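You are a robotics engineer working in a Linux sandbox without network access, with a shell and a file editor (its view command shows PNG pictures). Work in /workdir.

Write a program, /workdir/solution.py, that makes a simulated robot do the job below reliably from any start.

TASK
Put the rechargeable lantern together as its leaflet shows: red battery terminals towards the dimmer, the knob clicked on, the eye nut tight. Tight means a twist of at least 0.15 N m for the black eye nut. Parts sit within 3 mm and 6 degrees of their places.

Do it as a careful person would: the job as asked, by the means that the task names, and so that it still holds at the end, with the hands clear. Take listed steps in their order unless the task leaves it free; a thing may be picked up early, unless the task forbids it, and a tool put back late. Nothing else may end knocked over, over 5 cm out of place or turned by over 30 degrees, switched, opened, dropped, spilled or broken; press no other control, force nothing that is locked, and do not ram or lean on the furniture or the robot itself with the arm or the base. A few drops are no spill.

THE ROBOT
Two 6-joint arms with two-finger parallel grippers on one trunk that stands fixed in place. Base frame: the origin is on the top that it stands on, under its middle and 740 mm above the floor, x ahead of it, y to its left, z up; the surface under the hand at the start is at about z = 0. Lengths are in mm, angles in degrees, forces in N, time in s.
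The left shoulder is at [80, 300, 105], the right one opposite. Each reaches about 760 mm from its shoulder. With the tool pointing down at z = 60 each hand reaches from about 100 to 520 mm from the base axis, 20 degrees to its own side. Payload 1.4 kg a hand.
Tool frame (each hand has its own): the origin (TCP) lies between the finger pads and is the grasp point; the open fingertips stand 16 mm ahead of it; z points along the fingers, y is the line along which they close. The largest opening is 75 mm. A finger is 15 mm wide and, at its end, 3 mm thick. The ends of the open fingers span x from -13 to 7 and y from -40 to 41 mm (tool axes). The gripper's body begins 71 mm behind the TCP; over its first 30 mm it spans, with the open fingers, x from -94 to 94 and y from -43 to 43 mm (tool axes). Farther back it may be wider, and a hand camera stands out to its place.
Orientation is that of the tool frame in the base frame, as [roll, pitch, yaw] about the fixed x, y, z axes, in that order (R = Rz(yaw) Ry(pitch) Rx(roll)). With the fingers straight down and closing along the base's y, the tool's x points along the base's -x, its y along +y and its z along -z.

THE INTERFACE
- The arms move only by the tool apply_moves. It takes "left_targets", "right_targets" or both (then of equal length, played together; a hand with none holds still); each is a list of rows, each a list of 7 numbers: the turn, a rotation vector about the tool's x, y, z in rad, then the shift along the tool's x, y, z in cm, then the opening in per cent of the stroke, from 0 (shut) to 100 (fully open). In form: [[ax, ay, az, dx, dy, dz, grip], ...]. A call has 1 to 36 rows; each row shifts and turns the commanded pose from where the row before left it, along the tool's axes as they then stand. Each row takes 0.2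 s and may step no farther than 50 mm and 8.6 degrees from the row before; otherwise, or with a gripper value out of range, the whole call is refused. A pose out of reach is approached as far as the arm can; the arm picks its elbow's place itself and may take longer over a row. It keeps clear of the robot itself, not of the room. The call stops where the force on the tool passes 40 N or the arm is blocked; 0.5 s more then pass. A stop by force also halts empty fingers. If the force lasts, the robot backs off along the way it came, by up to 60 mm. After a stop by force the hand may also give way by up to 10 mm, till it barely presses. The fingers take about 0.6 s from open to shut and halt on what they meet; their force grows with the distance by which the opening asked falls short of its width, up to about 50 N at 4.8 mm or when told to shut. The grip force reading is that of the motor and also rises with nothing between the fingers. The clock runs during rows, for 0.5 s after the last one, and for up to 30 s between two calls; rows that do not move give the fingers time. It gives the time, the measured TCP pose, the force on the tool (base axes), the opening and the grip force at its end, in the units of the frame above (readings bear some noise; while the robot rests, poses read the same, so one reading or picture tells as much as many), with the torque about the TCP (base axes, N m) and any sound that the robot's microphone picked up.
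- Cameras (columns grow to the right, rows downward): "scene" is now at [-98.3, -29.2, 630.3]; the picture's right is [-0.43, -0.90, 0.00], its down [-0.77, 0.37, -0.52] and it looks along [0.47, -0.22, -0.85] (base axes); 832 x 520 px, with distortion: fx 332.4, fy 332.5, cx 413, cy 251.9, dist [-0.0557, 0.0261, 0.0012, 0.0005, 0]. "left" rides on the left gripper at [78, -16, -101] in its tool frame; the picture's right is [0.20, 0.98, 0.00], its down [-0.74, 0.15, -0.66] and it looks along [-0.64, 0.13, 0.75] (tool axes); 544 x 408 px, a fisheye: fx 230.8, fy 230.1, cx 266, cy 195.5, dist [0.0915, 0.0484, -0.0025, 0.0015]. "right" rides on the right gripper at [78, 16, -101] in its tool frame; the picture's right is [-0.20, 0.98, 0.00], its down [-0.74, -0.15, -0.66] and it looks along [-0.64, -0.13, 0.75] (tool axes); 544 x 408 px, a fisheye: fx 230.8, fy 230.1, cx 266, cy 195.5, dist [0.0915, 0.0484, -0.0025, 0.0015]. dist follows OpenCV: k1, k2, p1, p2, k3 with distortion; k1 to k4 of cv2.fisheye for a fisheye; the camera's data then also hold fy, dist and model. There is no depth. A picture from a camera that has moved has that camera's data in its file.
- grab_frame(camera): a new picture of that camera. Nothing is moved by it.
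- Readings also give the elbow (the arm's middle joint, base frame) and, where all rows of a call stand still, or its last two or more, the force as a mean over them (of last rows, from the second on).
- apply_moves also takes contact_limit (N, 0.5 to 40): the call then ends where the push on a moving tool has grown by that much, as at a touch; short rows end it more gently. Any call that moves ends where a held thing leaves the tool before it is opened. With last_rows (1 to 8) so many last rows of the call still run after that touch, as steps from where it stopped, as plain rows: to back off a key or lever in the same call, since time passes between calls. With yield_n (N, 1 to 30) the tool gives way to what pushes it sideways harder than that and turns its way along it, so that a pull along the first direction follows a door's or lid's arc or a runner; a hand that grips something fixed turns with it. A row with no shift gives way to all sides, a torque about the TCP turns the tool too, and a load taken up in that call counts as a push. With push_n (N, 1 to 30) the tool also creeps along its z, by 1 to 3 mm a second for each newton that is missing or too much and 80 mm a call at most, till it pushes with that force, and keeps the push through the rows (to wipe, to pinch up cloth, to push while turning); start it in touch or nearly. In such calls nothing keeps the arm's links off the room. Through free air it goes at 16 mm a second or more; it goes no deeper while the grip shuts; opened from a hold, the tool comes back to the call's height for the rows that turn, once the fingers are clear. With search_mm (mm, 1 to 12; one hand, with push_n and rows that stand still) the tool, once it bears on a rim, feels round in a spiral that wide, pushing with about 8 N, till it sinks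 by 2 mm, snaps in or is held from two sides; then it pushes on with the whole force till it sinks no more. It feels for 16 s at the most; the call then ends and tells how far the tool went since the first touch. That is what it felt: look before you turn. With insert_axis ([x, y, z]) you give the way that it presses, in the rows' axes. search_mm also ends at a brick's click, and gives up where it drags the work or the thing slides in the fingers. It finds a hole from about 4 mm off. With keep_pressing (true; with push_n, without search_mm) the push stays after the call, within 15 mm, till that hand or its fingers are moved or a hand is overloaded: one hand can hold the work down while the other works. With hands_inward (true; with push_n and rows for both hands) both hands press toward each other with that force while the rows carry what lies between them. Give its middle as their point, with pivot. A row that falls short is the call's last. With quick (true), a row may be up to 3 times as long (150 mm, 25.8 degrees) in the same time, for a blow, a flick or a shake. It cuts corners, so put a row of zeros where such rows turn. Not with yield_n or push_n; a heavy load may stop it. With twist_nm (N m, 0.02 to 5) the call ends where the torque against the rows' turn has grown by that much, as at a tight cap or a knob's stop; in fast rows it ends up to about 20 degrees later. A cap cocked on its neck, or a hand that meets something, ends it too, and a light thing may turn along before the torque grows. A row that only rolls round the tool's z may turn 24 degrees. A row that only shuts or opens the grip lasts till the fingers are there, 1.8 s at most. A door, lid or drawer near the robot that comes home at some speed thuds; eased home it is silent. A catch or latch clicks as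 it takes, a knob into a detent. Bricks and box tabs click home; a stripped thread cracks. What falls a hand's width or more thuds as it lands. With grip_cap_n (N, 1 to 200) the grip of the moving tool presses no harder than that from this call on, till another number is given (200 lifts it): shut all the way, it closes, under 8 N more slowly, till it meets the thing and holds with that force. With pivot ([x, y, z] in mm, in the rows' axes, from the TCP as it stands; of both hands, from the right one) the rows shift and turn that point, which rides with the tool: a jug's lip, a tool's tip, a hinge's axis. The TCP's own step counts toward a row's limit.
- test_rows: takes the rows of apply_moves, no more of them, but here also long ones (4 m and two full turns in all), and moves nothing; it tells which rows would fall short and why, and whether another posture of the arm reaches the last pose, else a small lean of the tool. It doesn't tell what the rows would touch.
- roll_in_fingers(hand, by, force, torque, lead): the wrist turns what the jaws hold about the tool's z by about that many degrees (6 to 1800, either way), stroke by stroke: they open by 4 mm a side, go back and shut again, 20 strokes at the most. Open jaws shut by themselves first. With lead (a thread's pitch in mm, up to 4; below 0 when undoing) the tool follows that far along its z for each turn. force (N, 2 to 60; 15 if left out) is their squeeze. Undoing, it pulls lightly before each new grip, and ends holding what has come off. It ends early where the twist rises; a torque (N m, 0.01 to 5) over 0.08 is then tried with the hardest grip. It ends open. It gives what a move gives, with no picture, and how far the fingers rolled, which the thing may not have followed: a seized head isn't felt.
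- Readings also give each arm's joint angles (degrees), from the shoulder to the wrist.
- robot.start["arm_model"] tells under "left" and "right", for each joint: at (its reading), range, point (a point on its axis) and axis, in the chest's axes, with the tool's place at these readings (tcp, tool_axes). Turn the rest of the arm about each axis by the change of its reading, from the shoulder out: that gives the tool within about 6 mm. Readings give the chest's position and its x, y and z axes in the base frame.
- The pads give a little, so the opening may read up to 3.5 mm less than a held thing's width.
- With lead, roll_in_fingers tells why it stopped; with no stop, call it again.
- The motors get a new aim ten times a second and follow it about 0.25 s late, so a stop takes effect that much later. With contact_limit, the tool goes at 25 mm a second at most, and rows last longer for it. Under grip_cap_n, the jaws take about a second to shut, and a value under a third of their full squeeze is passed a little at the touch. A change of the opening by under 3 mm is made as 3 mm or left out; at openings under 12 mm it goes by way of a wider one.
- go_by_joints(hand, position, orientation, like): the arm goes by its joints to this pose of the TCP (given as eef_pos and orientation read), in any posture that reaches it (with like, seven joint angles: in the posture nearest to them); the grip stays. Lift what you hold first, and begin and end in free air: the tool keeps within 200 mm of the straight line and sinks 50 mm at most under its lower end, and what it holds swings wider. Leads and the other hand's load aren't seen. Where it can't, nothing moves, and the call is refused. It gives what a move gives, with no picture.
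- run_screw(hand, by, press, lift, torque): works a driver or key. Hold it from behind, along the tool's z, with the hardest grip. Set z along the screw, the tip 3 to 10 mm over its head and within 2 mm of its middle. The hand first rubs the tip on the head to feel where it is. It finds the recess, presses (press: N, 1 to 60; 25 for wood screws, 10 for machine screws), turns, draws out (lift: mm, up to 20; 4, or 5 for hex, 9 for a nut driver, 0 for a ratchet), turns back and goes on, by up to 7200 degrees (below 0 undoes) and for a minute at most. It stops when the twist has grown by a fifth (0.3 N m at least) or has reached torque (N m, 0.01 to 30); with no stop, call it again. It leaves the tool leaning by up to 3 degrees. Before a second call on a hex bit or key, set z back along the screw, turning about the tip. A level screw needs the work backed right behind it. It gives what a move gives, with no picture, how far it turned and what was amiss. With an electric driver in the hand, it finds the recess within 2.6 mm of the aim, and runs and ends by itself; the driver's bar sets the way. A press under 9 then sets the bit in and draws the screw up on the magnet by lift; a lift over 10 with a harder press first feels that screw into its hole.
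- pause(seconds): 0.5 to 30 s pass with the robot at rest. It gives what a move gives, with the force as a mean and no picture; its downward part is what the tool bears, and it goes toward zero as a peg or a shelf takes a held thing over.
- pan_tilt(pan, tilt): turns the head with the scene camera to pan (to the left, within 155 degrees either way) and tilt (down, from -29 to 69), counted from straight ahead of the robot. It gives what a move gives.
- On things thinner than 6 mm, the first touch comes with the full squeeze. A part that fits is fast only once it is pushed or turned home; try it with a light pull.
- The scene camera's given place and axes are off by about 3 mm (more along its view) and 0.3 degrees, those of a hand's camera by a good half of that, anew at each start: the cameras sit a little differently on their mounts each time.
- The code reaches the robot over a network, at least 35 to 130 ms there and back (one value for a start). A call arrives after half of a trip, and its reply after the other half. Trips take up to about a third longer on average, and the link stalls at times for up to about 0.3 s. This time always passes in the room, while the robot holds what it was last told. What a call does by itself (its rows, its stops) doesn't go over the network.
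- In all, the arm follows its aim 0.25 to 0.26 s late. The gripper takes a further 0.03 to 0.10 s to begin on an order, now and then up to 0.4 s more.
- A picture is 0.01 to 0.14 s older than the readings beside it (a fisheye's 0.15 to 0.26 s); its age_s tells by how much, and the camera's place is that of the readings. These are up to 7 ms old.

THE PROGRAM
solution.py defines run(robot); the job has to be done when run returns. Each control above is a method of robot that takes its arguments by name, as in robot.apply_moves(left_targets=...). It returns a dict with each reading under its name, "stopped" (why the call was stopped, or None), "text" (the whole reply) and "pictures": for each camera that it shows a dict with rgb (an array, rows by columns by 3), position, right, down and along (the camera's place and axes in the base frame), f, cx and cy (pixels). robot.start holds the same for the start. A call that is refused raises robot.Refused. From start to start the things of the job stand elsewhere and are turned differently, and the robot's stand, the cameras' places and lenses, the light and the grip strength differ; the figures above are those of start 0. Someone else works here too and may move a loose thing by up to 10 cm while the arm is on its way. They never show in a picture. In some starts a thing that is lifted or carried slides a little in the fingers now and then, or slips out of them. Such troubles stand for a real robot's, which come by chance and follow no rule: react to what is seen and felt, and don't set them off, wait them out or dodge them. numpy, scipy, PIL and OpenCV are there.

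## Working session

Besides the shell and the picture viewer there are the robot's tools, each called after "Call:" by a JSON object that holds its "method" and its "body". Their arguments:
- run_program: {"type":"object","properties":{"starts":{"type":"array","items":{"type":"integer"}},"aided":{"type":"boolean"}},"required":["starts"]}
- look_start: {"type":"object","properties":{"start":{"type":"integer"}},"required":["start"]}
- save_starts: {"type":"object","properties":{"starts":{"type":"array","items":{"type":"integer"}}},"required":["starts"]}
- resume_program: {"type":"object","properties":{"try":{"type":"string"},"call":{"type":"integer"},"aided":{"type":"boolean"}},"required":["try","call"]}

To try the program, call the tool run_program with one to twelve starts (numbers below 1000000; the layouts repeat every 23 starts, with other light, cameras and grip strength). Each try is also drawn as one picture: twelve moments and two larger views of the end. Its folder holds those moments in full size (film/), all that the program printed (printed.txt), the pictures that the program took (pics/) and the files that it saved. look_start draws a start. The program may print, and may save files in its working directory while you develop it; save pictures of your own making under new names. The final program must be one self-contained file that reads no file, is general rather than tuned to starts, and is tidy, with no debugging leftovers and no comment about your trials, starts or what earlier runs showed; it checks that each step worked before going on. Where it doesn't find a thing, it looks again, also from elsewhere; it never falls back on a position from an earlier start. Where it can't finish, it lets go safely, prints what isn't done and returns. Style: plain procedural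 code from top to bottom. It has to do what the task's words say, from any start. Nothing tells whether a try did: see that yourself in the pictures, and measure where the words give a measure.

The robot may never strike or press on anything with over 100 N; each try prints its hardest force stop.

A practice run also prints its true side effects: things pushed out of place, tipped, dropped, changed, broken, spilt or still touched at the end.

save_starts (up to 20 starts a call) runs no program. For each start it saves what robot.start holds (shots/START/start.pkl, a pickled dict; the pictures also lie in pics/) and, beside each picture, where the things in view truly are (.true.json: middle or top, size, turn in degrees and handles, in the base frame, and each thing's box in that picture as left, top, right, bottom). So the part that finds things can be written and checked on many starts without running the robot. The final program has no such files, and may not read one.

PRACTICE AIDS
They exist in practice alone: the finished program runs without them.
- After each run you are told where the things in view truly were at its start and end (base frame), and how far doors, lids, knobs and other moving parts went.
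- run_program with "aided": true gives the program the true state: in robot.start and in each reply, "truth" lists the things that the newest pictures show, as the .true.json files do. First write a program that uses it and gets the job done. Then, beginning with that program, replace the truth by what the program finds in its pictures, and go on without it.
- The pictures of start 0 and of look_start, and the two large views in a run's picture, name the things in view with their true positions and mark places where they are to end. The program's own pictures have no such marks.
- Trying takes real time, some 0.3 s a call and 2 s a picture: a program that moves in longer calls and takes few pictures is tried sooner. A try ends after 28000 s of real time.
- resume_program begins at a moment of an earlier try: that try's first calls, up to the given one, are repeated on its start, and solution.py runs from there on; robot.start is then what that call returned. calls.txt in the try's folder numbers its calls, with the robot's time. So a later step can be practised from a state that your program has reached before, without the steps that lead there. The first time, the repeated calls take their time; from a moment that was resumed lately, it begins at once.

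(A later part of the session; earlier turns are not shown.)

```bash
cd /workdir/dev && ls -la . src && wc -l src/* && cat src/10_* src/20_*
```

```text
.:
total 188
drwxr-xr-x 3 agent agent  4096 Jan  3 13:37 .
drwxr-xr-x 8 agent agent  4096 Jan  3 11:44 ..
-rw-r--r-- 1 agent agent   310 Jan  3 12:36 build.py
-rw-r--r-- 1 agent agent  1133 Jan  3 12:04 c1.py
-rw-r--r-- 1 agent agent  2026 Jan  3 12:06 c2.py
-rw-r--r-- 1 agent agent  1368 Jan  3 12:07 c3.py
-rw-r--r-- 1 agent agent  3930 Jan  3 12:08 c4.py
-rw-r--r-- 1 agent agent   676 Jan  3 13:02 ed.py
-rw-r--r-- 1 agent agent   164 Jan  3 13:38 exp.py
-rw-r--r-- 1 agent agent   759 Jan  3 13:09 jl.py
-rw-r--r-- 1 agent agent   913 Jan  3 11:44 kin.py
-rw-r--r-- 1 agent agent 81452 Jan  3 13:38 lan.py
-rwxr-xr-x 1 agent agent   503 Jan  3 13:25 lg
-rw-r--r-- 1 agent agent  1220 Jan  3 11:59 mont.py
-rw-r--r-- 1 agent agent  4041 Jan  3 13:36 ov.py
-rw-r--r-- 1 agent agent   658 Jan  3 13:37 q1.py
drwxr-xr-x 2 agent agent  4096 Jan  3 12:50 src
-rw-r--r-- 1 agent agent   862 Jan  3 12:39 t1.py
-rw-r--r-- 1 agent agent  1495 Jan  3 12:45 t2.py
-rw-r--r-- 1 agent agent   921 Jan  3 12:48 t3.py
-rw-r--r-- 1 agent agent  1411 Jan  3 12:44 util.py
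-rw-r--r-- 1 agent agent  9709 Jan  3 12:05 v0.py
-rw-r--r-- 1 agent agent  6222 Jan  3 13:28 wrap.py
-rw-r--r-- 1 agent agent  4605 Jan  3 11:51 x0.py

src:
total 112
drwxr-xr-x 2 agent agent  4096 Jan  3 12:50 .
drwxr-xr-x 3 agent agent  4096 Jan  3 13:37 ..
-rw-r--r-- 1 agent agent  4633 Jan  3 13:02 10_geometry.py
-rw-r--r-- 1 agent agent  9119 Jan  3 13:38 20_shapes.py
-rw-r--r-- 1 agent agent 11371 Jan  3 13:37 30_pictures.py
-rw-r--r-- 1 agent agent 11334 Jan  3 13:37 40_estimate.py
-rw-r--r-- 1 agent agent  5128 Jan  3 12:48 50_room.py
-rw-r--r-- 1 agent agent  9298 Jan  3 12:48 55_survey.py
-rw-r--r-- 1 agent agent 11375 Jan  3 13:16 60_plan.py
-rw-r--r-- 1 agent agent  5712 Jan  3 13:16 70_motion.py
-rw-r--r-- 1 agent agent  3236 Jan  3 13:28 80_look.py
-rw-r--r-- 1 agent agent  8646 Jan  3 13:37 85_handle.py
-rw-r--r-- 1 agent agent  1580 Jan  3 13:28 90_run.py
  120 src/10_geometry.py
  164 src/20_shapes.py
  207 src/30_pictures.py
  235 src/40_estimate.py
   89 src/50_room.py
  169 src/55_survey.py
  212 src/60_plan.py
  134 src/70_motion.py
   83 src/80_look.py
  186 src/85_handle.py
   53 src/90_run.py
 1652 total
"""Puts the rechargeable lantern together in the order of its leaflet.

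The head camera finds the parts.  The hand cameras then fit each part's shape to its picture, which also
calibrates the arms.  Every part is picked, measured in the fingers, felt into its seat and checked there.
Lengths are in mm and angles in degrees; a pose is a 4 x 4 matrix in the base frame.
"""
import cv2
import numpy as np
from numpy.linalg import inv, norm
from scipy.linalg import block_diag
from scipy.ndimage import gaussian_filter1d, minimum_filter
from scipy.spatial.transform import Rotation


class Trouble(Exception):
    """A step did not work out."""


# ---------------------------------------------------------------- poses and arms

X, Y, Z = 0, 1, 2
HANDS = ("right", "left")
SIDE = {"right": 1, "left": -1}
JOINT_LOW = np.array([-148., -88, 2, -88, 2, -118])
JOINT_HIGH = np.array([173., 118, 175, 88, 178, 118])


def shift(x=0., y=0., z=0.):
    place = np.stack(np.broadcast_arrays(x, y, z), -1)
    pose = np.tile(np.eye(4), place.shape[:-1] + (1, 1))
    pose[..., :3, 3] = place
    return pose


def turn(axis, degrees):
    angle = np.radians(degrees)
    pose = np.tile(np.eye(4), np.shape(angle) + (1, 1))
    i, j = (axis + 1) % 3, (axis + 2) % 3
    pose[..., i, i] = pose[..., j, j] = np.cos(angle)
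    pose[..., j, i], pose[..., i, j] = np.sin(angle), -np.sin(angle)
    return pose


def twist(six):
    """The pose made of a shift and a rotation vector."""
    six = np.asarray(six, float)
    pose = shift(six[..., 0], six[..., 1], six[..., 2])
    turns = Rotation.from_rotvec(six[..., 3:].reshape(-1, 3), degrees=True).as_matrix()
    pose[..., :3, :3] = turns.reshape(six.shape[:-1] + (3, 3))
    return pose


def untwist(pose):
    turns = Rotation.from_matrix(pose[..., :3, :3].reshape(-1, 3, 3)).as_rotvec(degrees=True)
    return np.concatenate([pose[..., :3, 3], turns.reshape(pose.shape[:-2] + (3,))], -1)


def moved(pose, points):
    return points @ np.swapaxes(pose[..., :3, :3], -1, -2) + pose[..., None, :3, 3]


def grid(*axes):
    return np.stack(np.meshgrid(*axes, indexing="ij"), -1).reshape(-1, len(axes))


def ramp(value, zero, one):
    return np.clip((value - zero) / (one - zero), 0, 1)


def heading(pose):
    return np.degrees(np.arctan2(pose[1, 0], pose[0, 0]))


def shoulder(hand):
    return np.array([60., -300 * SIDE[hand], 105])


def link_poses(hand, joints):
    """The frames of upper arm, forearm, wrist and tool."""
    q, side = np.moveaxis(joints, -1, 0), SIDE[hand]
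    upper = shift(*shoulder(hand)) @ turn(Z, side * q[0]) @ shift(x=20) @ turn(Y, q[1])
    fore = upper @ shift(z=264) @ turn(Y, q[2])
    wrist = fore @ shift(-60, 0, 245) @ turn(Y, q[3])
    tool = wrist @ shift(z=74) @ turn(X, side * (q[4] - 90)) @ turn(Z, side * q[5]) @ shift(44, 0, 166.3)
    return upper, fore, wrist, tool


def tool_pose(hand, joints):
    return link_poses(hand, joints)[-1]


def arm_joints(hand, tool):
    """The joint angles that give these tool poses; beyond reach the elbow comes out below its range."""
    side = SIDE[hand]
    wrist = (tool @ shift(-44, 0, -166.3))[..., :3, 3] - shoulder(hand)
    swing = np.degrees(np.arctan2(wrist[..., 1], wrist[..., 0]))
    local = turn(Z, -swing) @ tool
    pitch = (np.arctan2(local[..., 0, 2], local[..., 2, 2]) + .6) % (2 * np.pi) - .6
    out = norm(wrist[..., :2], axis=-1) - 20 - 74 * np.sin(pitch)
    up = wrist[..., 2] - 74 * np.cos(pitch)
    fore = np.hypot(60, 245)
    cosine = (out ** 2 + up ** 2 - 264 ** 2 - fore ** 2) / (2 * 264 * fore)
    bend = np.where(cosine < .985, np.arccos(cosine.clip(-1, 1)), -1)
    lean = np.degrees(np.arctan2(out, up) - np.arctan2(fore * np.sin(bend), 264 + fore * np.cos(bend)))
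    elbow = np.degrees(bend + np.arctan2(60, 245))
    sway = np.degrees(np.arcsin(-local[..., 1, 2].clip(-1, 1)))
    roll = np.degrees(np.arctan2(local[..., 1, 0], local[..., 1, 1]))
    return np.stack([side * swing, lean, elbow, np.degrees(pitch) - lean - elbow, 90 + side * sway, side * roll], -1)


def joint_room(joints):
    """How far a posture is from the joints' limits, and from having the wrist over the shoulder."""
    lean, elbow, pitch = np.moveaxis(np.radians(np.cumsum(joints[..., 1:4], -1)), -1, 0)
    out = 20 + 264 * np.sin(lean) + 245 * np.sin(elbow) - 60 * np.cos(elbow) + 74 * np.sin(pitch)
    return np.minimum(np.minimum(joints - JOINT_LOW, JOINT_HIGH - joints).min(-1), (out - 70) / 4)


def pointing_down(yaw, tilt):
    """The tool with its camera towards yaw; a tilt above 0 raises the camera's side."""
    return turn(Z, np.add(yaw, 180)) @ turn(Y, np.add(tilt, 180))
# ---------------------------------------------------------------- shapes of the parts and of the hand

# Each paint is a colour class and a brightness.  "blank" gives no edges; "finger" is the robot's own.
PAINTS = {
    "table": ("table", 100), "red": ("red", 90), "dark red": ("red", 50),
    "blue": ("blue", 90), "dark blue": ("blue", 55), "yellow": ("yellow", 140), "ochre": ("yellow", 100),
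    "white": ("white", 205), "grey": ("white", 130),
    "steel": ("steel", 120), "black": ("black", 25), "green": ("green", 70),
    "glass": ("glass", 120), "rim": ("glass", 150), "hole": ("hole", 20),
    "blank": ("blank", 0), "finger": ("finger", 50)}
PAINT = {name: index for index, name in enumerate(PAINTS)}
COLOUR = np.array([colour for colour, _ in PAINTS.values()])
BRIGHTNESS = np.array([brightness for _, brightness in PAINTS.values()])

# Cross sections of a finger: z, then its span in x and in y from the pad.
FINGER = np.array([(-72, -94, 8, 3, 26), (-46, -46, 8, 2, 25), (-12, -18, 7.5, 0, 9), (16, -3, 7.5, 0, 3)])


def loft(rings, paints):
    """The quadrangles that join each ring of points to the next, and their paints."""
    rings = np.array(rings, float)
    ahead = np.roll(rings, -1, 1)
    faces = np.stack([rings[:-1], ahead[:-1], ahead[1:], rings[1:]], 2)
    return faces.reshape(-1, 4, 3), np.repeat([PAINT[paint] for paint in paints], rings.shape[1])


def lathe(start, *steps, at=(0, 0), sides=40):
    """A turned shape, from (radius, z) along steps of (paint, radius, z)."""
    angle = np.arange(sides) * 2 * np.pi / sides
    circle = np.c_[np.cos(angle), np.sin(angle)]
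    rings = [np.c_[circle * r + at, np.full(sides, z)] for r, z in [start] + [step[1:] for step in steps]]
    return loft(rings, [step[0] for step in steps])


def oblong(x0, x1, y0, y1, z):
    return [(x0, y0, z), (x1, y0, z), (x1, y1, z), (x0, y1, z)]


def block(x, y, half_x, half_y, start, *steps):
    """Like lathe for oblongs; the radius counts from their outline, and None closes the face."""
    rings = [oblong(x, x, y, y, z) if r is None else oblong(x - half_x - r, x + half_x + r, y - half_y - r, y + half_y + r, z)
             for r, z in [start] + [step[1:] for step in steps]]
    return loft(rings, [step[0] for step in steps])


def join(*pieces):
    return np.concatenate([piece[0] for piece in pieces]), np.concatenate([piece[1] for piece in pieces])


def posed(pose, piece):
    return moved(pose, piece[0].reshape(-1, 3)).reshape(-1, 4, 3), piece[1]


def with_seams(piece):
    """Adds the rows (face, side, face beyond that side) that edges are drawn from."""
    corners, open_sides, seams = np.round(piece[0] * 50).astype(int).tolist(), {}, []
    for face, side in np.ndindex(len(corners), 4):
        a, b = tuple(corners[face][side]), tuple(corners[face][(side + 1) % 4])
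        if a != b and (b, a) in open_sides:
            other, other_side = open_sides[b, a]
            seams += [(face, side, other), (other, other_side, face)]
        open_sides[a, b] = face, side
    return piece[0], piece[1], np.array(seams)


def spot(x, y, z, radius, paint):
    return lathe((0, z - .1), (paint, radius, z + .1), (paint, 0, z + .1), at=(x, y), sides=16)


def patch(x, y, z, half_x, half_y, paint):
    return block(x, y, half_x, half_y, (None, z - .1), (paint, 0, z + .1), (paint, None, z + .1))


def pocket(x, y, half_x, half_y):
    return block(x, y, half_x, half_y, (2.2, 4), ("dark red", 2.2, 14), ("red", 0, 14), ("dark red", 0, 4))


def hand_shape(gap):
    pieces = [block(-43, 0, 51, 43, (None, -92), ("finger", 0, -92), ("finger", 0, -62), ("finger", None, -62))]
    for side in (1, -1):
        rings = [oblong(x0 - 1.5, x1 + 1.5, *sorted(side * (gap / 2 + np.array([y0 - .6, y1 + 1]))), z)
                 for z, x0, x1, y0, y1 in FINGER]
        pieces.append(loft(rings + [[np.mean(rings[-1], 0)] * 4], ["finger"] * 4))
    return join(*pieces)


def hand_balls(hand, gap):
    """Rows of (x, y, z, radius) that fill the gripper and its camera."""
    balls = [(x, y, -76, 15) for x in (-80, -56, -31, -6) for y in (-30, -10, 10, 30)]
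    balls += [(-44, 0, z, 31) for z in (-108, -140, -170)]
    balls += [(x, SIDE[hand] * (x + 44) * .135, -116, 11) for x in (-4, 11, 26, 41, 56)]
    balls.append((84, SIDE[hand] * 17, -108, 21))
    for z, count in ((14.5, 3), (6, 3), (-5, 3), (-18, 3), (-34, 3), (-52, 3), (-66, 4)):
        x0, x1, y0, y1 = (np.interp(z, FINGER[:, 0], column) for column in FINGER.T[1:])
        radius = (y1 - y0) / 2
        balls += [(x, side * (gap / 2 + y0 + radius), z, radius)
                  for x in np.linspace(x0 + radius, x1 - radius, count) for side in (1, -1)]
    return np.array(balls, float)


ROD_TOP = 158.5
SHAPES = {
    "base": lathe((0, 0), ("dark red", 58, 0), ("dark red", 58, 23), ("dark red", 54.3, 23), ("dark red", 54.3, 27.5),
                  ("dark red", 52, 27.5), ("dark red", 52, 4), ("dark red", 6, 4), ("dark red", 6, 10), ("dark red", 2.9, 10),
                  ("steel", 2.9, ROD_TOP - 2), ("steel", 2, ROD_TOP), ("steel", 0, ROD_TOP)),
    "battery": join(block(0, 0, 11, 25, (None, 0), ("dark blue", 0, 0), ("dark blue", 0, 34), ("blue", None, 34)),
                    patch(0, -17, 34.2, 8, 6, "red"), patch(0, 17, 34.2, 8, 6, "black")),
    "dimmer": join(block(0, 0, 15, 8, (None, 0), ("black", 0, 0), ("black", 0, 23.4), ("green", 0, 25), ("green", None, 25)),
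                   lathe((6.9, 25), ("steel", 6.9, 34), ("steel", 3, 34), ("steel", 3, 54), ("steel", 0, 54), sides=20)),
    "deck": lathe((0, 0), ("dark red", 58, 0), ("dark red", 58, 23.3), ("red", 13.5, 23.3), ("dark red", 13.5, 35),
                  ("red", 3.8, 35), ("hole", 0, 35)),
    "knob": lathe((0, 0), ("ochre", 8.4, 0), ("ochre", 8.4, 15), ("yellow", 0, 15), sides=24),
    "reflector": lathe((14.4, 0), ("blank", 22, 0), ("blank", 22, 7.5), ("steel", 14.4, 13), ("blank", 14.4, 0)),
    "column": lathe((0, 0), ("grey", 11.3, 0), ("grey", 11.5, 6), ("grey", 11.5, 58), ("grey", 11.3, 64),
                    ("white", 3.6, 64), ("blank", 0, 64), sides=28),
    "globe": lathe((22.6, 0), ("glass", 25, 0), ("glass", 25, 84), ("rim", 22.6, 84), ("glass", 22.6, 0)),
    "hood": lathe((0, 0), ("dark red", 22, 0), ("dark red", 22, 5), ("dark red", 40, 5), ("dark red", 40, 7.5),
                  ("red", 14, 17), ("dark red", 14, 27), ("red", 3.6, 27), ("hole", 0, 27)),
    "nut": join(lathe((0, 0), ("black", 14, 0), ("black", 14, 15), ("black", 0, 15), sides=28),
                lathe((0, 15), ("blank", 9, 19), ("blank", 10, 26), ("blank", 0, 32), sides=8)),
    "leaflet": loft([[(0, 0, 0)] * 4, oblong(-210, 210, -96, 45, 0), oblong(-210, 210, 38, 45, 265), [(0, 42, 265)] * 4],
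                    ["blank"] * 3)}
# What shows the turn of the two round parts that have one: more shape, and marks as (class, x, y, z).
DETAILS = {
    "base": join(pocket(0, -38, 16.25, 9.1), *[piece for x in (26, -26) for piece in (
        pocket(x, 3, 12.35, 26.3), patch(x, -11.4, 4.2, 4.45, .8, "white"), patch(x, -11.4, 4.25, .8, 4.45, "white"))]),
    "deck": spot(0, -38, 23.5, 4, "hole")}
MARKS = {"base": [("pale", 26, -11.4, 4), ("pale", -26, -11.4, 4)],
         "deck": [("hole", 0, -38, 24), ("pale", 0, -51, 24)]}

# The room a kind takes up, as upright solids: (half x, half y, rounding, wall thickness, height).
FULL = 1e4
BULK = {
    "base": [(0, 0, 58, 6, 29), (0, 0, 52, FULL, 14), (0, 0, 3, FULL, ROD_TOP)],
    "battery": [(11, 25, 0, FULL, 35)],
    "dimmer": [(15, 8, 0, FULL, 25), (0, 0, 7, FULL, 34), (0, 0, 3, FULL, 54)],
    "deck": [(0, 0, 58, FULL, 24), (0, 0, 27.6, 2, 27), (0, 0, 13.5, FULL, 35)],
    "knob": [(0, 0, 8.5, FULL, 15)],
    "reflector": [(0, 0, 22, FULL, 13)],
    "column": [(0, 0, 12, FULL, 64)],
    "globe": [(0, 0, 25, FULL, 84)],
    "hood": [(0, 0, 40, FULL, 9), (0, 0, 26, FULL, 14), (0, 0, 14, FULL, 27)],
    "nut": [(0, 0, 14, FULL, 15), (0, 0, 10, FULL, 31)]}
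# The parts in the leaflet's order: kind, main colour and seat on the base.  The dimmer sits towards -y,
# and so does a battery's red terminal.
PARTS = {
    "base": ("base", "red", (0, 0, 0)),
    "first battery": ("battery", "blue", (26, 3, 4.5)),
    "second battery": ("battery", "blue", (-26, 3, 4.5)),
    "dimmer": ("dimmer", "dark", (0, -38, 4)),
    "deck": ("deck", "red", (0, 0, 24)),
    "knob": ("knob", "yellow", (0, -38, 48)),
    "reflector": ("reflector", "steel", (0, 0, 47)),
    "column": ("column", "white", (0, 0, 59)),
    "globe": ("globe", "glass", (0, 0, 47)),
    "hood": ("hood", "red", (0, 0, 126)),
    "nut": ("nut", "black", (0, 0, 153))}
KIND = {name: part[0] for name, part in PARTS.items()}
MAIN_COLOUR = {name: part[1] for name, part in PARTS.items()}
SEAT = {name: shift(*part[2]) for name, part in PARTS.items()}
RADIUS = {name: np.hypot(*BULK[kind][0][:2]) + BULK[kind][0][2] for name, kind in KIND.items()}
HEIGHT = {name: max(solid[4] for solid in BULK[kind]) for name, kind in KIND.items()}
PLAIN = {kind: with_seams(shape) for kind, shape in SHAPES.items()}
DETAILED = {kind: with_seams(join(SHAPES[kind], detail)) for kind, detail in DETAILS.items()}
```

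```bash
cd /workdir/dev && cat src/30_* src/40_*
```

```text
# ---------------------------------------------------------------- pictures

table_shades = {}


def pixels(view, points):
    """Where points in the camera's frame fall in its picture."""
    x, y, z = np.moveaxis(points, -1, 0)
    k = view["dist"]
    if view["model"] == "fisheye":
        off = np.hypot(x, y) + 1e-9
        angle = np.arctan2(off, z)
        scale = angle * np.polyval([*k[3::-1], 1], np.minimum(angle, 1.5) ** 2) / off
        u, v = x * scale, y * scale
    else:
        x, y = x / np.maximum(z, 1), y / np.maximum(z, 1)
        r2 = np.minimum(x * x + y * y, 3)
        scale = 1 + r2 * (k[0] + r2 * (k[1] + r2 * k[4])) + 2 * (k[2] * y + k[3] * x).clip(-.01, .01)
        u, v = x * scale + k[3] * r2, y * scale + k[2] * r2
    return np.stack([u * view["f"] + view["cx"], v * view["fy"] + view["cy"]], -1)


def rays(view, uv):
    """The unit rays through these pixels, in the camera's frame."""
    focal, centre = np.array([view["f"], view["fy"]]), np.array([view["cx"], view["cy"]])
    flat = (uv - centre) / focal
    if view["model"] == "fisheye":
        off = norm(flat, axis=-1, keepdims=True) + 1e-9
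        angles = np.linspace(0, 1.5, 300)
        angle = np.interp(off, angles * np.polyval([*view["dist"][3::-1], 1], angles ** 2), angles)
        return np.concatenate([np.sin(angle) * flat / off, np.cos(angle)], -1)
    ray = np.concatenate([flat, np.ones_like(flat[..., :1])], -1)
    for _ in range(5):
        ray[..., :2] += (uv - pixels(view, ray * 100)) / focal
    return ray / norm(ray, axis=-1, keepdims=True)


def sample(image, uv):
    """The image at these pixels, and 0 beyond its border."""
    flat = np.float32(uv).reshape(-1, 2).clip(-9, 9999)
    padded = np.resize(flat, (len(flat) // 1000 + 1, 1000, 2))
    values = cv2.remap(image, padded, None, cv2.INTER_LINEAR)
    return values.reshape((-1,) + image.shape[2:])[:len(flat)].reshape(uv.shape[:-1] + image.shape[2:])


def colour_classes(camera, rgb):
    """How much each pixel is of each colour, whatever the light; the green table is the grey card."""
    image = rgb.astype(np.float32)
    bare = image[(image[..., 1] > image[..., 0] * 1.1 + 3) & (image[..., 1] > image[..., 2] * 1.1 + 3)]
    shades = table_shades.setdefault(camera, [])
    shades.append(np.r_[np.median(bare, 0) * len(bare), len(bare)] if len(bare) else np.r_[100, 127, 97, 1])
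    total = np.sum(shades, 0)
    image *= np.float32([100, 127, 97] / total[:3] * total[3])
    r, g, b = cv2.GaussianBlur(image, (0, 0), .6).transpose(2, 0, 1)
    warm, sunny, light = (r - g) / (r + g + 12), (g - b) / (g + b + 12), (r + g + b) / 3
    red = ramp(warm, .08, .3) * ramp(sunny, .5, .3)
    yellow = ramp(sunny, .22, .42) * ramp(warm, -.06, .02) * ramp(warm, .45, .3) * ramp(light, 35, 55)
    blue = ramp(sunny, 0, -.18) * ramp(warm, 0, -.1) * ramp(light, 12, 25)
    table = ramp((sunny - warm) / 2, .045, .095) * (1 - yellow)
    plain = (1 - red) * (1 - blue) * (1 - yellow)
    black = ramp(light, 75, 45) * plain * np.maximum(1 - table, ramp(light, 45, 30))
    green = ramp(-warm, .13, .24) * ramp(sunny, .08, .16) * ramp(light, 20, 35)
    return {
        "image": image, "red": red, "yellow": yellow, "blue": blue, "table": table, "steel": plain * (1 - table),
        "black": black, "green": green, "dark": np.maximum(black, green),
        "white": ramp(light, 85, 150) * (1 - red) * (1 - table) * (1 - blue),
        "glass": ramp(sunny, .115, .07) * ramp(light, 60, 90) * (1 - red) * (1 - blue),
        "hole": ramp(r / (cv2.blur(r, (15, 15)) + 5), .7, .35),
        "pale": ramp(g - cv2.blur(g, (15, 15)), 5, 50)}


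def normals(faces):
    return np.cross(faces[:, 2] - faces[:, 0], faces[:, 3] - faces[:, 1])


def cast(faces, directions):
    """The nearest face that each ray from the origin meets (or -1), and its distance."""
    normal = normals(faces)
    offset = (normal * faces[:, 0]).sum(1)
    facing = np.flatnonzero(offset < 0)
    walls = np.float32(np.cross(faces[facing], np.roll(faces[facing], -1, 1)))
    within = np.ones((len(directions), len(facing)), bool)
    for side in range(4):
        within &= np.float32(directions) @ walls[:, side].T <= 0
    ray, hit = np.nonzero(within)
    hit = facing[hit]
    distance = offset[hit] / np.minimum((normal[hit] * directions[ray]).sum(1), -1e-9)
    order = np.argsort(-distance)
    face, depth = np.full(len(directions), -1), np.full(len(directions), np.inf)
    face[ray[order]], depth[ray[order]] = hit[order], distance[order]
    return face, depth


def stencil(view, shape, pose):
    """Points of a shape that the camera sees, by colour class, and points just round its outline."""
    faces, paint = posed(inv(view["pose"]) @ pose, shape)
    uv = pixels(view, faces.reshape(-1, 3))
    low, high = uv.min(0), uv.max(0)
    pad = 2 + .14 * (high - low)
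    directions = rays(view, grid(*np.linspace(low - pad, high + pad, 36).T))
    face, depth = cast(faces, directions)
    beside, near = (minimum_filter(depth.reshape(36, 36), size).ravel() for size in (3, 7))
    colour = np.where(face >= 0, COLOUR[paint[face]], np.where(np.isinf(beside) & np.isfinite(near), "around", "blank"))
    points = moved(view["pose"], directions * np.where(face >= 0, depth, np.minimum(near, 1e4))[:, None])
    return {name: points[colour == name] for name in sorted(set(colour) - {"blank", "hole"})}


def likeness(view, groups, main_colour, shifts):
    """How well a stencil agrees with the picture at each of these shifts, from 0 to 1."""
    inside, total, around, shown = 0, 1e-9, 0, 1
    for colour, points in groups.items():
        weight = len(points) ** .5
        points = points[np.linspace(0, len(points) - 1, min(len(points), int(6 + 2 * weight))).astype(int)]
        uv = pixels(view, moved(inv(view["pose"]), points + shifts[:, None]))
        clear = sample(view["clear"], uv)
        seen = clear.sum(1) + 1e-9
        if colour == "around":
            fits = (1 - sample(view[main_colour], uv)) * (.6 + .4 * sample(view["table"], uv))
            around = (fits * clear).sum(1) / seen
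        else:
            inside += weight * (sample(view[colour], uv) * clear).sum(1) / len(points)
            total += weight * seen / len(points)
        if colour in ("around", main_colour):
            shown = shown * ramp(seen / len(points), .15, .6)
    return inside / total * around * shown + np.zeros(len(shifts))


def match(view, shape, main_colour, pose, reach, step, turns=(0,), taken=()):
    """The best likeness of a shape on the table within reach of a pose, and the pose that gives it."""
    best = (-1, pose)
    for _ in range(3):
        line = np.arange(-int(reach / step), int(reach / step) + 1) * step
        shifts = grid(line, line, [0])
        shifts = shifts[norm(shifts, axis=1) <= reach + 1e-6]
        free = np.ones(len(shifts))
        for place, room in taken:
            free *= norm((pose[:3, 3] + shifts - place)[:, :2], axis=1) > room
        best = (-1, pose)
        for degrees in turns:
            turned = shift(*pose[:3, 3]) @ turn(Z, degrees) @ shift(*-pose[:3, 3]) @ pose
            scores = likeness(view, stencil(view, shape, turned), main_colour, shifts) * free
            if scores.max() > best[0]:
                best = scores.max(), shift(*shifts[scores.argmax()]) @ turned
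        if best[0] < .15:
            break
        pose, reach, step = best[1], 1.5 * step, step / 2
        if len(turns) > 1:
            turns = np.array([-.5, 0, .5]) * (turns[1] - turns[0])
    return best


def outline(view, shape, local, others):
    """Points along the edges of a shape that should show, with the paints on their two sides."""
    faces, paint = posed(local, shape)
    facing = (normals(faces) * faces[:, 0]).sum(1) < 0
    face, side, beyond = shape[2].T
    keep = facing[face] & (paint[face] != PAINT["blank"]) & (~facing[beyond] | (paint[face] < paint[beyond]))
    face, side = face[keep], side[keep]
    a, b = faces[face, side], faces[face, (side + 1) % 4]
    lengths = norm(pixels(view, a) - pixels(view, b), axis=1).clip(1e-6, 300)
    ends = np.r_[0, np.cumsum(lengths)]
    along = np.arange(.5, ends[-1], max(1.5, ends[-1] / 900))
    edge = np.searchsorted(ends, along) - 1
    share = (along - ends[edge]) / lengths[edge]
    share = share / (share + (1 - share) * (norm(b, axis=1) / norm(a, axis=1))[edge])
    points = a[edge] + (b - a)[edge] * share[:, None]
    uv, far = pixels(view, points), norm(points, axis=1)
    tangent = pixels(view, points + (b - a)[edge] * 1e-3) - uv
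    outward = tangent[:, ::-1] * [-1, 1] / (norm(tangent, axis=1, keepdims=True) + 1e-12)
    all_faces, all_paint = join((faces, paint), *others)
    hit, depth = cast(all_faces, rays(view, np.concatenate([uv + off * outward for off in (-.15, .15, -1.2, 1.2)])))
    hit, depth = hit.reshape(4, -1), depth.reshape(4, -1)
    sides = np.append(all_paint, PAINT["table"])[hit]
    keep = (abs(depth[0] - far) < 12) & (depth[:2].max(0) > far - 2) & (sides[0] == paint[face[edge]]) & (sides[0] != sides[1])
    broad = np.where(COLOUR[sides[0]] == COLOUR[sides[1]], sides[2:] == sides[:2], COLOUR[sides[2:]] == COLOUR[sides[:2]])
    keep &= broad.all(0) & (sides[1] != PAINT["finger"])
    keep &= (uv > 5).all(1) & (uv < np.array(view["rgb"].shape[1::-1]) - 6).all(1) & (points[:, Z] > .3 * far)
    rim = (hit[1] < 0) | (hit[1] >= len(faces))
    return moved(inv(local), points[keep]), outward[keep], sides[:2, keep], rim[keep]


def find_edges(view, uv, outward, sides, reach):
    """How far out from each point its edge lies in the picture, in pixels, and how sure that is."""
    def falling(profile, width):
        return -gaussian_filter1d(profile, width, axis=1, order=1, mode="nearest")

    offsets = np.arange(-reach - 4, reach + 4.1, .5)
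    lines = uv[:, None] + offsets[:, None] * outward[:, None]
    lines = np.stack([lines + across * (outward[:, ::-1] * [-1, 1])[:, None] for across in (-1, 0, 1)])
    rgb, row = sample(view["image"], lines).mean(0), np.arange(len(uv))
    inner, outer = COLOUR[sides]
    profile = np.zeros(rgb.shape[:2])
    for colour in sorted((set(inner) | set(outer)) - {"table", "blank"}):
        profile += sample(view[colour], lines).mean(0) * (1. * (inner == colour) - (outer == colour))[:, None]
    shaded = inner == outer
    profile[shaded] = (rgb.mean(2) * np.sign(BRIGHTNESS[sides[0]] - BRIGHTNESS[sides[1]])[:, None] / 90)[shaded]
    fall = falling(profile, 1.6)
    # What is shiny, pale or green has no sure colour against its background, so any step in the picture counts.
    vague = np.isin(inner, ("steel", "glass", "white", "green", "hole")) & ~shaded
    fall[vague] = (fall.clip(0) + .45 * norm(falling(rgb, 1.6), axis=2) / (rgb.mean(2) + 30))[vague]
    fall *= (fall >= np.roll(fall, 1, 1)) & (fall > np.roll(fall, -1, 1)) & (abs(offsets) <= reach + .5)
    at = np.argmax(fall * np.exp(-.5 * (offsets / reach) ** 2), 1).clip(7, len(offsets) - 8)
    sure = ramp(fall[row, at], .012, .07) * np.where(shaded, .3, 1)
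    fall = falling((rgb * (rgb[row, at - 4] - rgb[row, at + 4])[:, None]).sum(2), 1.2)
    at += np.argmax(fall[row[:, None], at[:, None] + np.arange(-3, 4)], 1) - 3
    before, peak, after = (fall[row, at + step] for step in (-1, 0, 1))
    return offsets[at] + np.clip(.25 * (before - after) / np.minimum(before - 2 * peak + after, -1e-6), -.5, .5), sure
# ---------------------------------------------------------------- where the parts and the hands truly are

# One Kalman filter holds each part's pose error and each arm's errors: six steady joint offsets,
# six that change with the posture, and the camera's place on the hand.
SLOTS = {hand: np.arange(18) + 18 * index for index, hand in enumerate(HANDS)}
SLOTS.update({name: np.arange(6) + 36 + 6 * index for index, name in enumerate(PARTS)})
UNKNOWNS = 36 + 6 * len(PARTS)
POSTURE_SPREAD = .2
ARM_SPREAD = np.r_[[2.] * 6, [POSTURE_SPREAD] * 6, [1.8] * 3, [.25] * 3]

covariance = np.zeros((UNKNOWNS, UNKNOWNS))
arms = {}    # per hand: read joints, finger gap, errors, camera mount, command
things = {}  # per part: what it is on (a hand, the base, or None for the table), its pose on that, if its turn is known


def located(name, change=np.zeros(UNKNOWNS)):
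    """The pose of a part, or of a hand as its camera has it, with the unknowns changed by so much."""
    own = change[..., SLOTS[name]]
    if name in HANDS:
        errors = arms[name]["errors"] + own
        return tool_pose(name, arms[name]["joints"] + errors[..., :6] + errors[..., 6:12]) @ twist(errors[..., 12:])
    pose, parent = things[name]["pose"] @ twist(own), things[name]["on"]
    return located(parent, change) @ pose if parent else pose


def offsets(hand):
    return arms[hand]["errors"][:6] + arms[hand]["errors"][6:12]


def true_joints(hand):
    return arms[hand]["joints"] + offsets(hand)


def true_tool(hand):
    return tool_pose(hand, true_joints(hand))


def note_joints(hand, tool):
    """Takes a new reading; the offsets that depend on the posture fade as the arm travels."""
    joints, slots = arm_joints(hand, tool), SLOTS[hand][6:12]
    kept = np.exp(-max(0, abs(joints - arms[hand]["joints"]).max() - .1) / 60)
    arms[hand]["joints"] = joints
    arms[hand]["errors"][6:12] *= kept
    covariance[slots] *= kept
    covariance[:, slots] *= kept
    covariance[slots, slots] += POSTURE_SPREAD ** 2 * (1 - kept ** 2)


def doubt(name, spread):
    covariance[SLOTS[name], SLOTS[name]] += np.square(spread)


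def assume(name, parent, pose, spread):
    """Starts a part's estimate anew."""
    things[name] = {"turn known": False, **things.get(name, {}), "on": parent, "pose": pose}
    covariance[SLOTS[name]] = covariance[:, SLOTS[name]] = 0
    doubt(name, spread)


def assume_on_table(name, pose, spread, turn_spread):
    up = abs(pose[Z, :3])
    assume(name, None, pose, np.r_[spread * (1 - up) + .1, turn_spread * up + .1])


def parts_on(parent):
    return [name for name, thing in things.items() if thing["on"] == parent]


def carried_with(name):
    """The parts that count as one body with the base, once the deck hides its inside."""
    return [part for part in parts_on(name) if KIND[part] != "battery"] if "deck" in parts_on(name) else []


def shape_of(name):
    """The shape to fit, with its seams."""
    def own(part):
        detailed = KIND[part] in DETAILED and things[part]["turn known"] and not carried_with(part)
        return (DETAILED if detailed else PLAIN)[KIND[part]]

    shapes = [own(name)] + [(*posed(things[part]["pose"], own(part)), own(part)[2]) for part in carried_with(name)]
    firsts = np.cumsum([0] + [len(shape[0]) for shape in shapes])
    return *join(*shapes), np.concatenate([shape[2] + [first, 0, first] for shape, first in zip(shapes, firsts)])


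def whole_shape(name):
    return join(PLAIN[KIND[name]], *[posed(things[part]["pose"], PLAIN[KIND[part]]) for part in parts_on(name)])


def middle(name):
    return moved(located(name), np.array([[0, 0, min(HEIGHT[name], 60) / 2]]))[0]


def camera_pose(picture):
    return np.r_[np.c_[picture["right"], picture["down"], picture["along"], picture["position"]], [[0, 0, 0, 1]]]


def hand_view(hand, picture):
    """A hand camera's picture with its colour classes, and where neither fingers nor load hide the scene."""
    mount = arms[hand]["mount"]
    note_joints(hand, camera_pose(picture) @ inv(mount))
    view = {**picture, **colour_classes(hand, picture["rgb"]), "camera": hand, "pose": located(hand) @ mount}
    view["hand"] = posed(inv(view["pose"]) @ true_tool(hand), hand_shape(arms[hand]["gap"]))
    load = [posed(inv(view["pose"]) @ located(name), whole_shape(name)) for name in parts_on(hand)]
    height, width = view["rgb"].shape[:2]
    lattice = grid(np.arange(height // 4) * 4 + 1.5, np.arange(width // 4) * 4 + 1.5)[:, ::-1]
    clear = cast(join(view["hand"], *load)[0], rays(view, lattice))[0] < 0
    view["clear"] = cv2.resize(np.float32(clear).reshape(height // 4, -1), (width, height))
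    return view


def neighbours(view, name):
    """The shapes, in the camera's frame, that may hide a part or show behind it."""
    def cone(part):
        centre = moved(inv(view["pose"]) @ located(part), np.array([[0, 0, HEIGHT[part] / 2]]))[0]
        return centre / norm(centre), np.arcsin(min(1, np.hypot(RADIUS[part], HEIGHT[part] / 2) / norm(centre)))

    axis, width = cone(name)
    others = [part for part in things if part not in [name, *carried_with(name)]]
    near = [part for part in others if np.arccos(min(1, cone(part)[0] @ axis)) < width + cone(part)[1]]
    return [view["hand"]] + [posed(inv(view["pose"]) @ located(part), PLAIN[KIND[part]]) for part in near]


def expected(view, name, change):
    """A part's pose in the camera's frame, how that follows the unknowns, and its covariance."""
    changes = change + np.r_[np.zeros((1, UNKNOWNS)), 1e-3 * np.eye(UNKNOWNS)]
    local = inv(located(view["camera"], changes) @ arms[view["camera"]]["mount"]) @ located(name, changes)
    slope = untwist(inv(local[0]) @ local[1:]).T / 1e-3
    ray = inv(local[0])[:3, 3]
    size = max(RADIUS[name], HEIGHT[name] / 2)
    shape_error = block_diag(np.eye(3) * (.1 + norm(ray) / 1500) ** 2 + np.outer(ray, ray) * (.15 / size) ** 2,
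                             np.eye(3) * (.1 + 12 / size) ** 2)
    return local[0], slope, slope @ covariance @ slope.T + shape_error


def fit(view, name, guess, reach):
    """Draws a part's edges onto the picture's, from a guess in the camera's frame; None if too few show."""
    shape, others = shape_of(name), neighbours(view, name)
    local, change, bias = guess, np.zeros(UNKNOWNS), 0
    nudges = twist(1e-3 * np.eye(6))
    for reach in np.geomspace(reach, 1.5, 3 + int(reach / 2.5)):
        pose, slope, spread = expected(view, name, change)
        ahead = slope @ change + untwist(inv(pose) @ local)
        points, outward, sides, rim = outline(view, shape, local, others)
        if len(points) < 12:
            return None
        uv = pixels(view, moved(local, points))
        off, sure = find_edges(view, uv, outward, sides, reach)
        rows = np.c_[((pixels(view, moved(local @ nudges, points)) - uv) * outward).sum(2).T / 1e-3, rim]
        prior, step = block_diag(inv(spread), 1 / .25 ** 2), np.r_[np.zeros(6), bias]
        for width in np.geomspace(reach, max(.5, reach / 3), 6):
            weight = sure / (1 + ((off - rows @ step) / width) ** 2) ** 2 / max(.6, width / 2) ** 2
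            knowledge = rows.T @ (rows * weight[:, None]) + prior
            step = np.linalg.solve(knowledge, rows.T @ (off * weight) - prior @ np.r_[ahead, 0])
        local, bias, ahead = local @ twist(step[:6]), step[6], ahead + step[:6]
        gain = covariance @ slope.T @ inv(spread)
        change = gain @ ahead
    plain = COLOUR[sides[0]] != COLOUR[sides[1]]
    agrees = (abs(off - rows @ step) < 1.2) & (sure > .25)
    return {"local": local, "change": change, "learnt": gain @ (spread - inv(knowledge)[:6, :6]) @ gain.T,
            "surprise": ahead @ inv(spread) @ ahead, "quality": (agrees & plain).sum() / (plain.sum() + 6)}


def merit(result):
    return result["quality"] - result["surprise"] / 150 if result else 0


def accept(view, result):
    covariance[:] -= (result["learnt"] + result["learnt"].T) / 2
    for hand in HANDS:
        arms[hand]["errors"] += result["change"][SLOTS[hand]]
    for name, thing in things.items():
        thing["pose"] = thing["pose"] @ twist(result["change"][SLOTS[name]])
    view["pose"] = located(view["camera"]) @ arms[view["camera"]]["mount"]


def marked_turn(view, name, local):
    """By how much a round part must turn for its marks to lie where they show, or None."""
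    turns, score = np.arange(-180, 180, 1.5), 0
    for colour, *place in MARKS[KIND[name]]:
        uv = pixels(view, moved(local @ turn(Z, turns), place + grid([-2, 0, 2], [-2, 0, 2], [0])))
        score = score + (sample(view[colour], uv) * sample(view["clear"], uv)).mean(1) ** .5
    best = score.argmax()
    rival = score[abs((turns - turns[best] + 180) % 360 - 180) > 20].max()
    return turns[best] if score[best] > max(.9, rival + .2) else None


def taken_places(name):
    return [(located(part)[:3, 3], .8 * RADIUS[part]) for part in parts_on(None) if part != name and "seen" in things[part]]


def sight(view, name, far=False):
    """Finds a part on the table in a hand's picture, near its expected place or far round it."""
    local, _, spread = expected(view, name, np.zeros(UNKNOWNS))
    reach = 130 if far else 4 + 3 * np.sqrt(np.trace(spread[:3, :3]))
    boxy = KIND[name] in ("battery", "dimmer")
    turns = (0,) if not boxy else np.arange(0, 360, 20) if far or not things[name]["turn known"] else (-8, 0, 8)
    step = max(1.5, min(RADIUS[name] / 5, reach / 3), reach / 28)
    score, pose = match(view, whole_shape(name), MAIN_COLOUR[name], located(name), reach, step, turns, taken_places(name))
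    if score < .3:
        return False
    guess, before = inv(view["pose"]) @ pose, (dict(things[name]), covariance.copy())
    pixel_reach = np.clip(3 + np.radians(np.sqrt(np.trace(spread[3:, 3:]))) * HEIGHT[name] * view["f"] / norm(local[:3, 3]), 4, 16)
    if far or boxy and not things[name]["turn known"]:
        assume_on_table(name, pose, 15, 10)
        things[name]["turn known"] = boxy
    result = fit(view, name, guess, pixel_reach)
    if result and result["surprise"] > 30:
        assume_on_table(name, pose, 15, 10)
        result = fit(view, name, guess, pixel_reach)
    if result and KIND[name] in MARKS and not parts_on(name):
        degrees = marked_turn(view, name, result["local"])
        if degrees is not None and (abs(degrees) > 4 or not things[name]["turn known"]):
            assume_on_table(name, things[name]["pose"] @ turn(Z, degrees), 4 + norm((pose - located(name))[:3, 3]), 5)
            things[name]["turn known"] = True
            result = fit(view, name, result["local"] @ turn(Z, degrees), 3)
    if not result or result["quality"] < .5 or result["surprise"] > 40:
        things[name], covariance[:] = before
        return False
    accept(view, result)
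    things[name]["seen"] = True
    return True


def refine(view, name, reach=4):
    """Fits a part that is held or already in place, from where it is expected."""
    result = fit(view, name, inv(view["pose"]) @ located(name), reach)
    if not result or result["quality"] < .45 or result["surprise"] > 30:
        return False
    accept(view, result)
    return True


def in_view(view, name):
    centre = moved(inv(view["pose"]), middle(name)[None])
    return norm(centre) < 360 and centre[0, Z] > .55 * norm(centre) and sample(view["clear"], pixels(view, centre))[0] > .5
```

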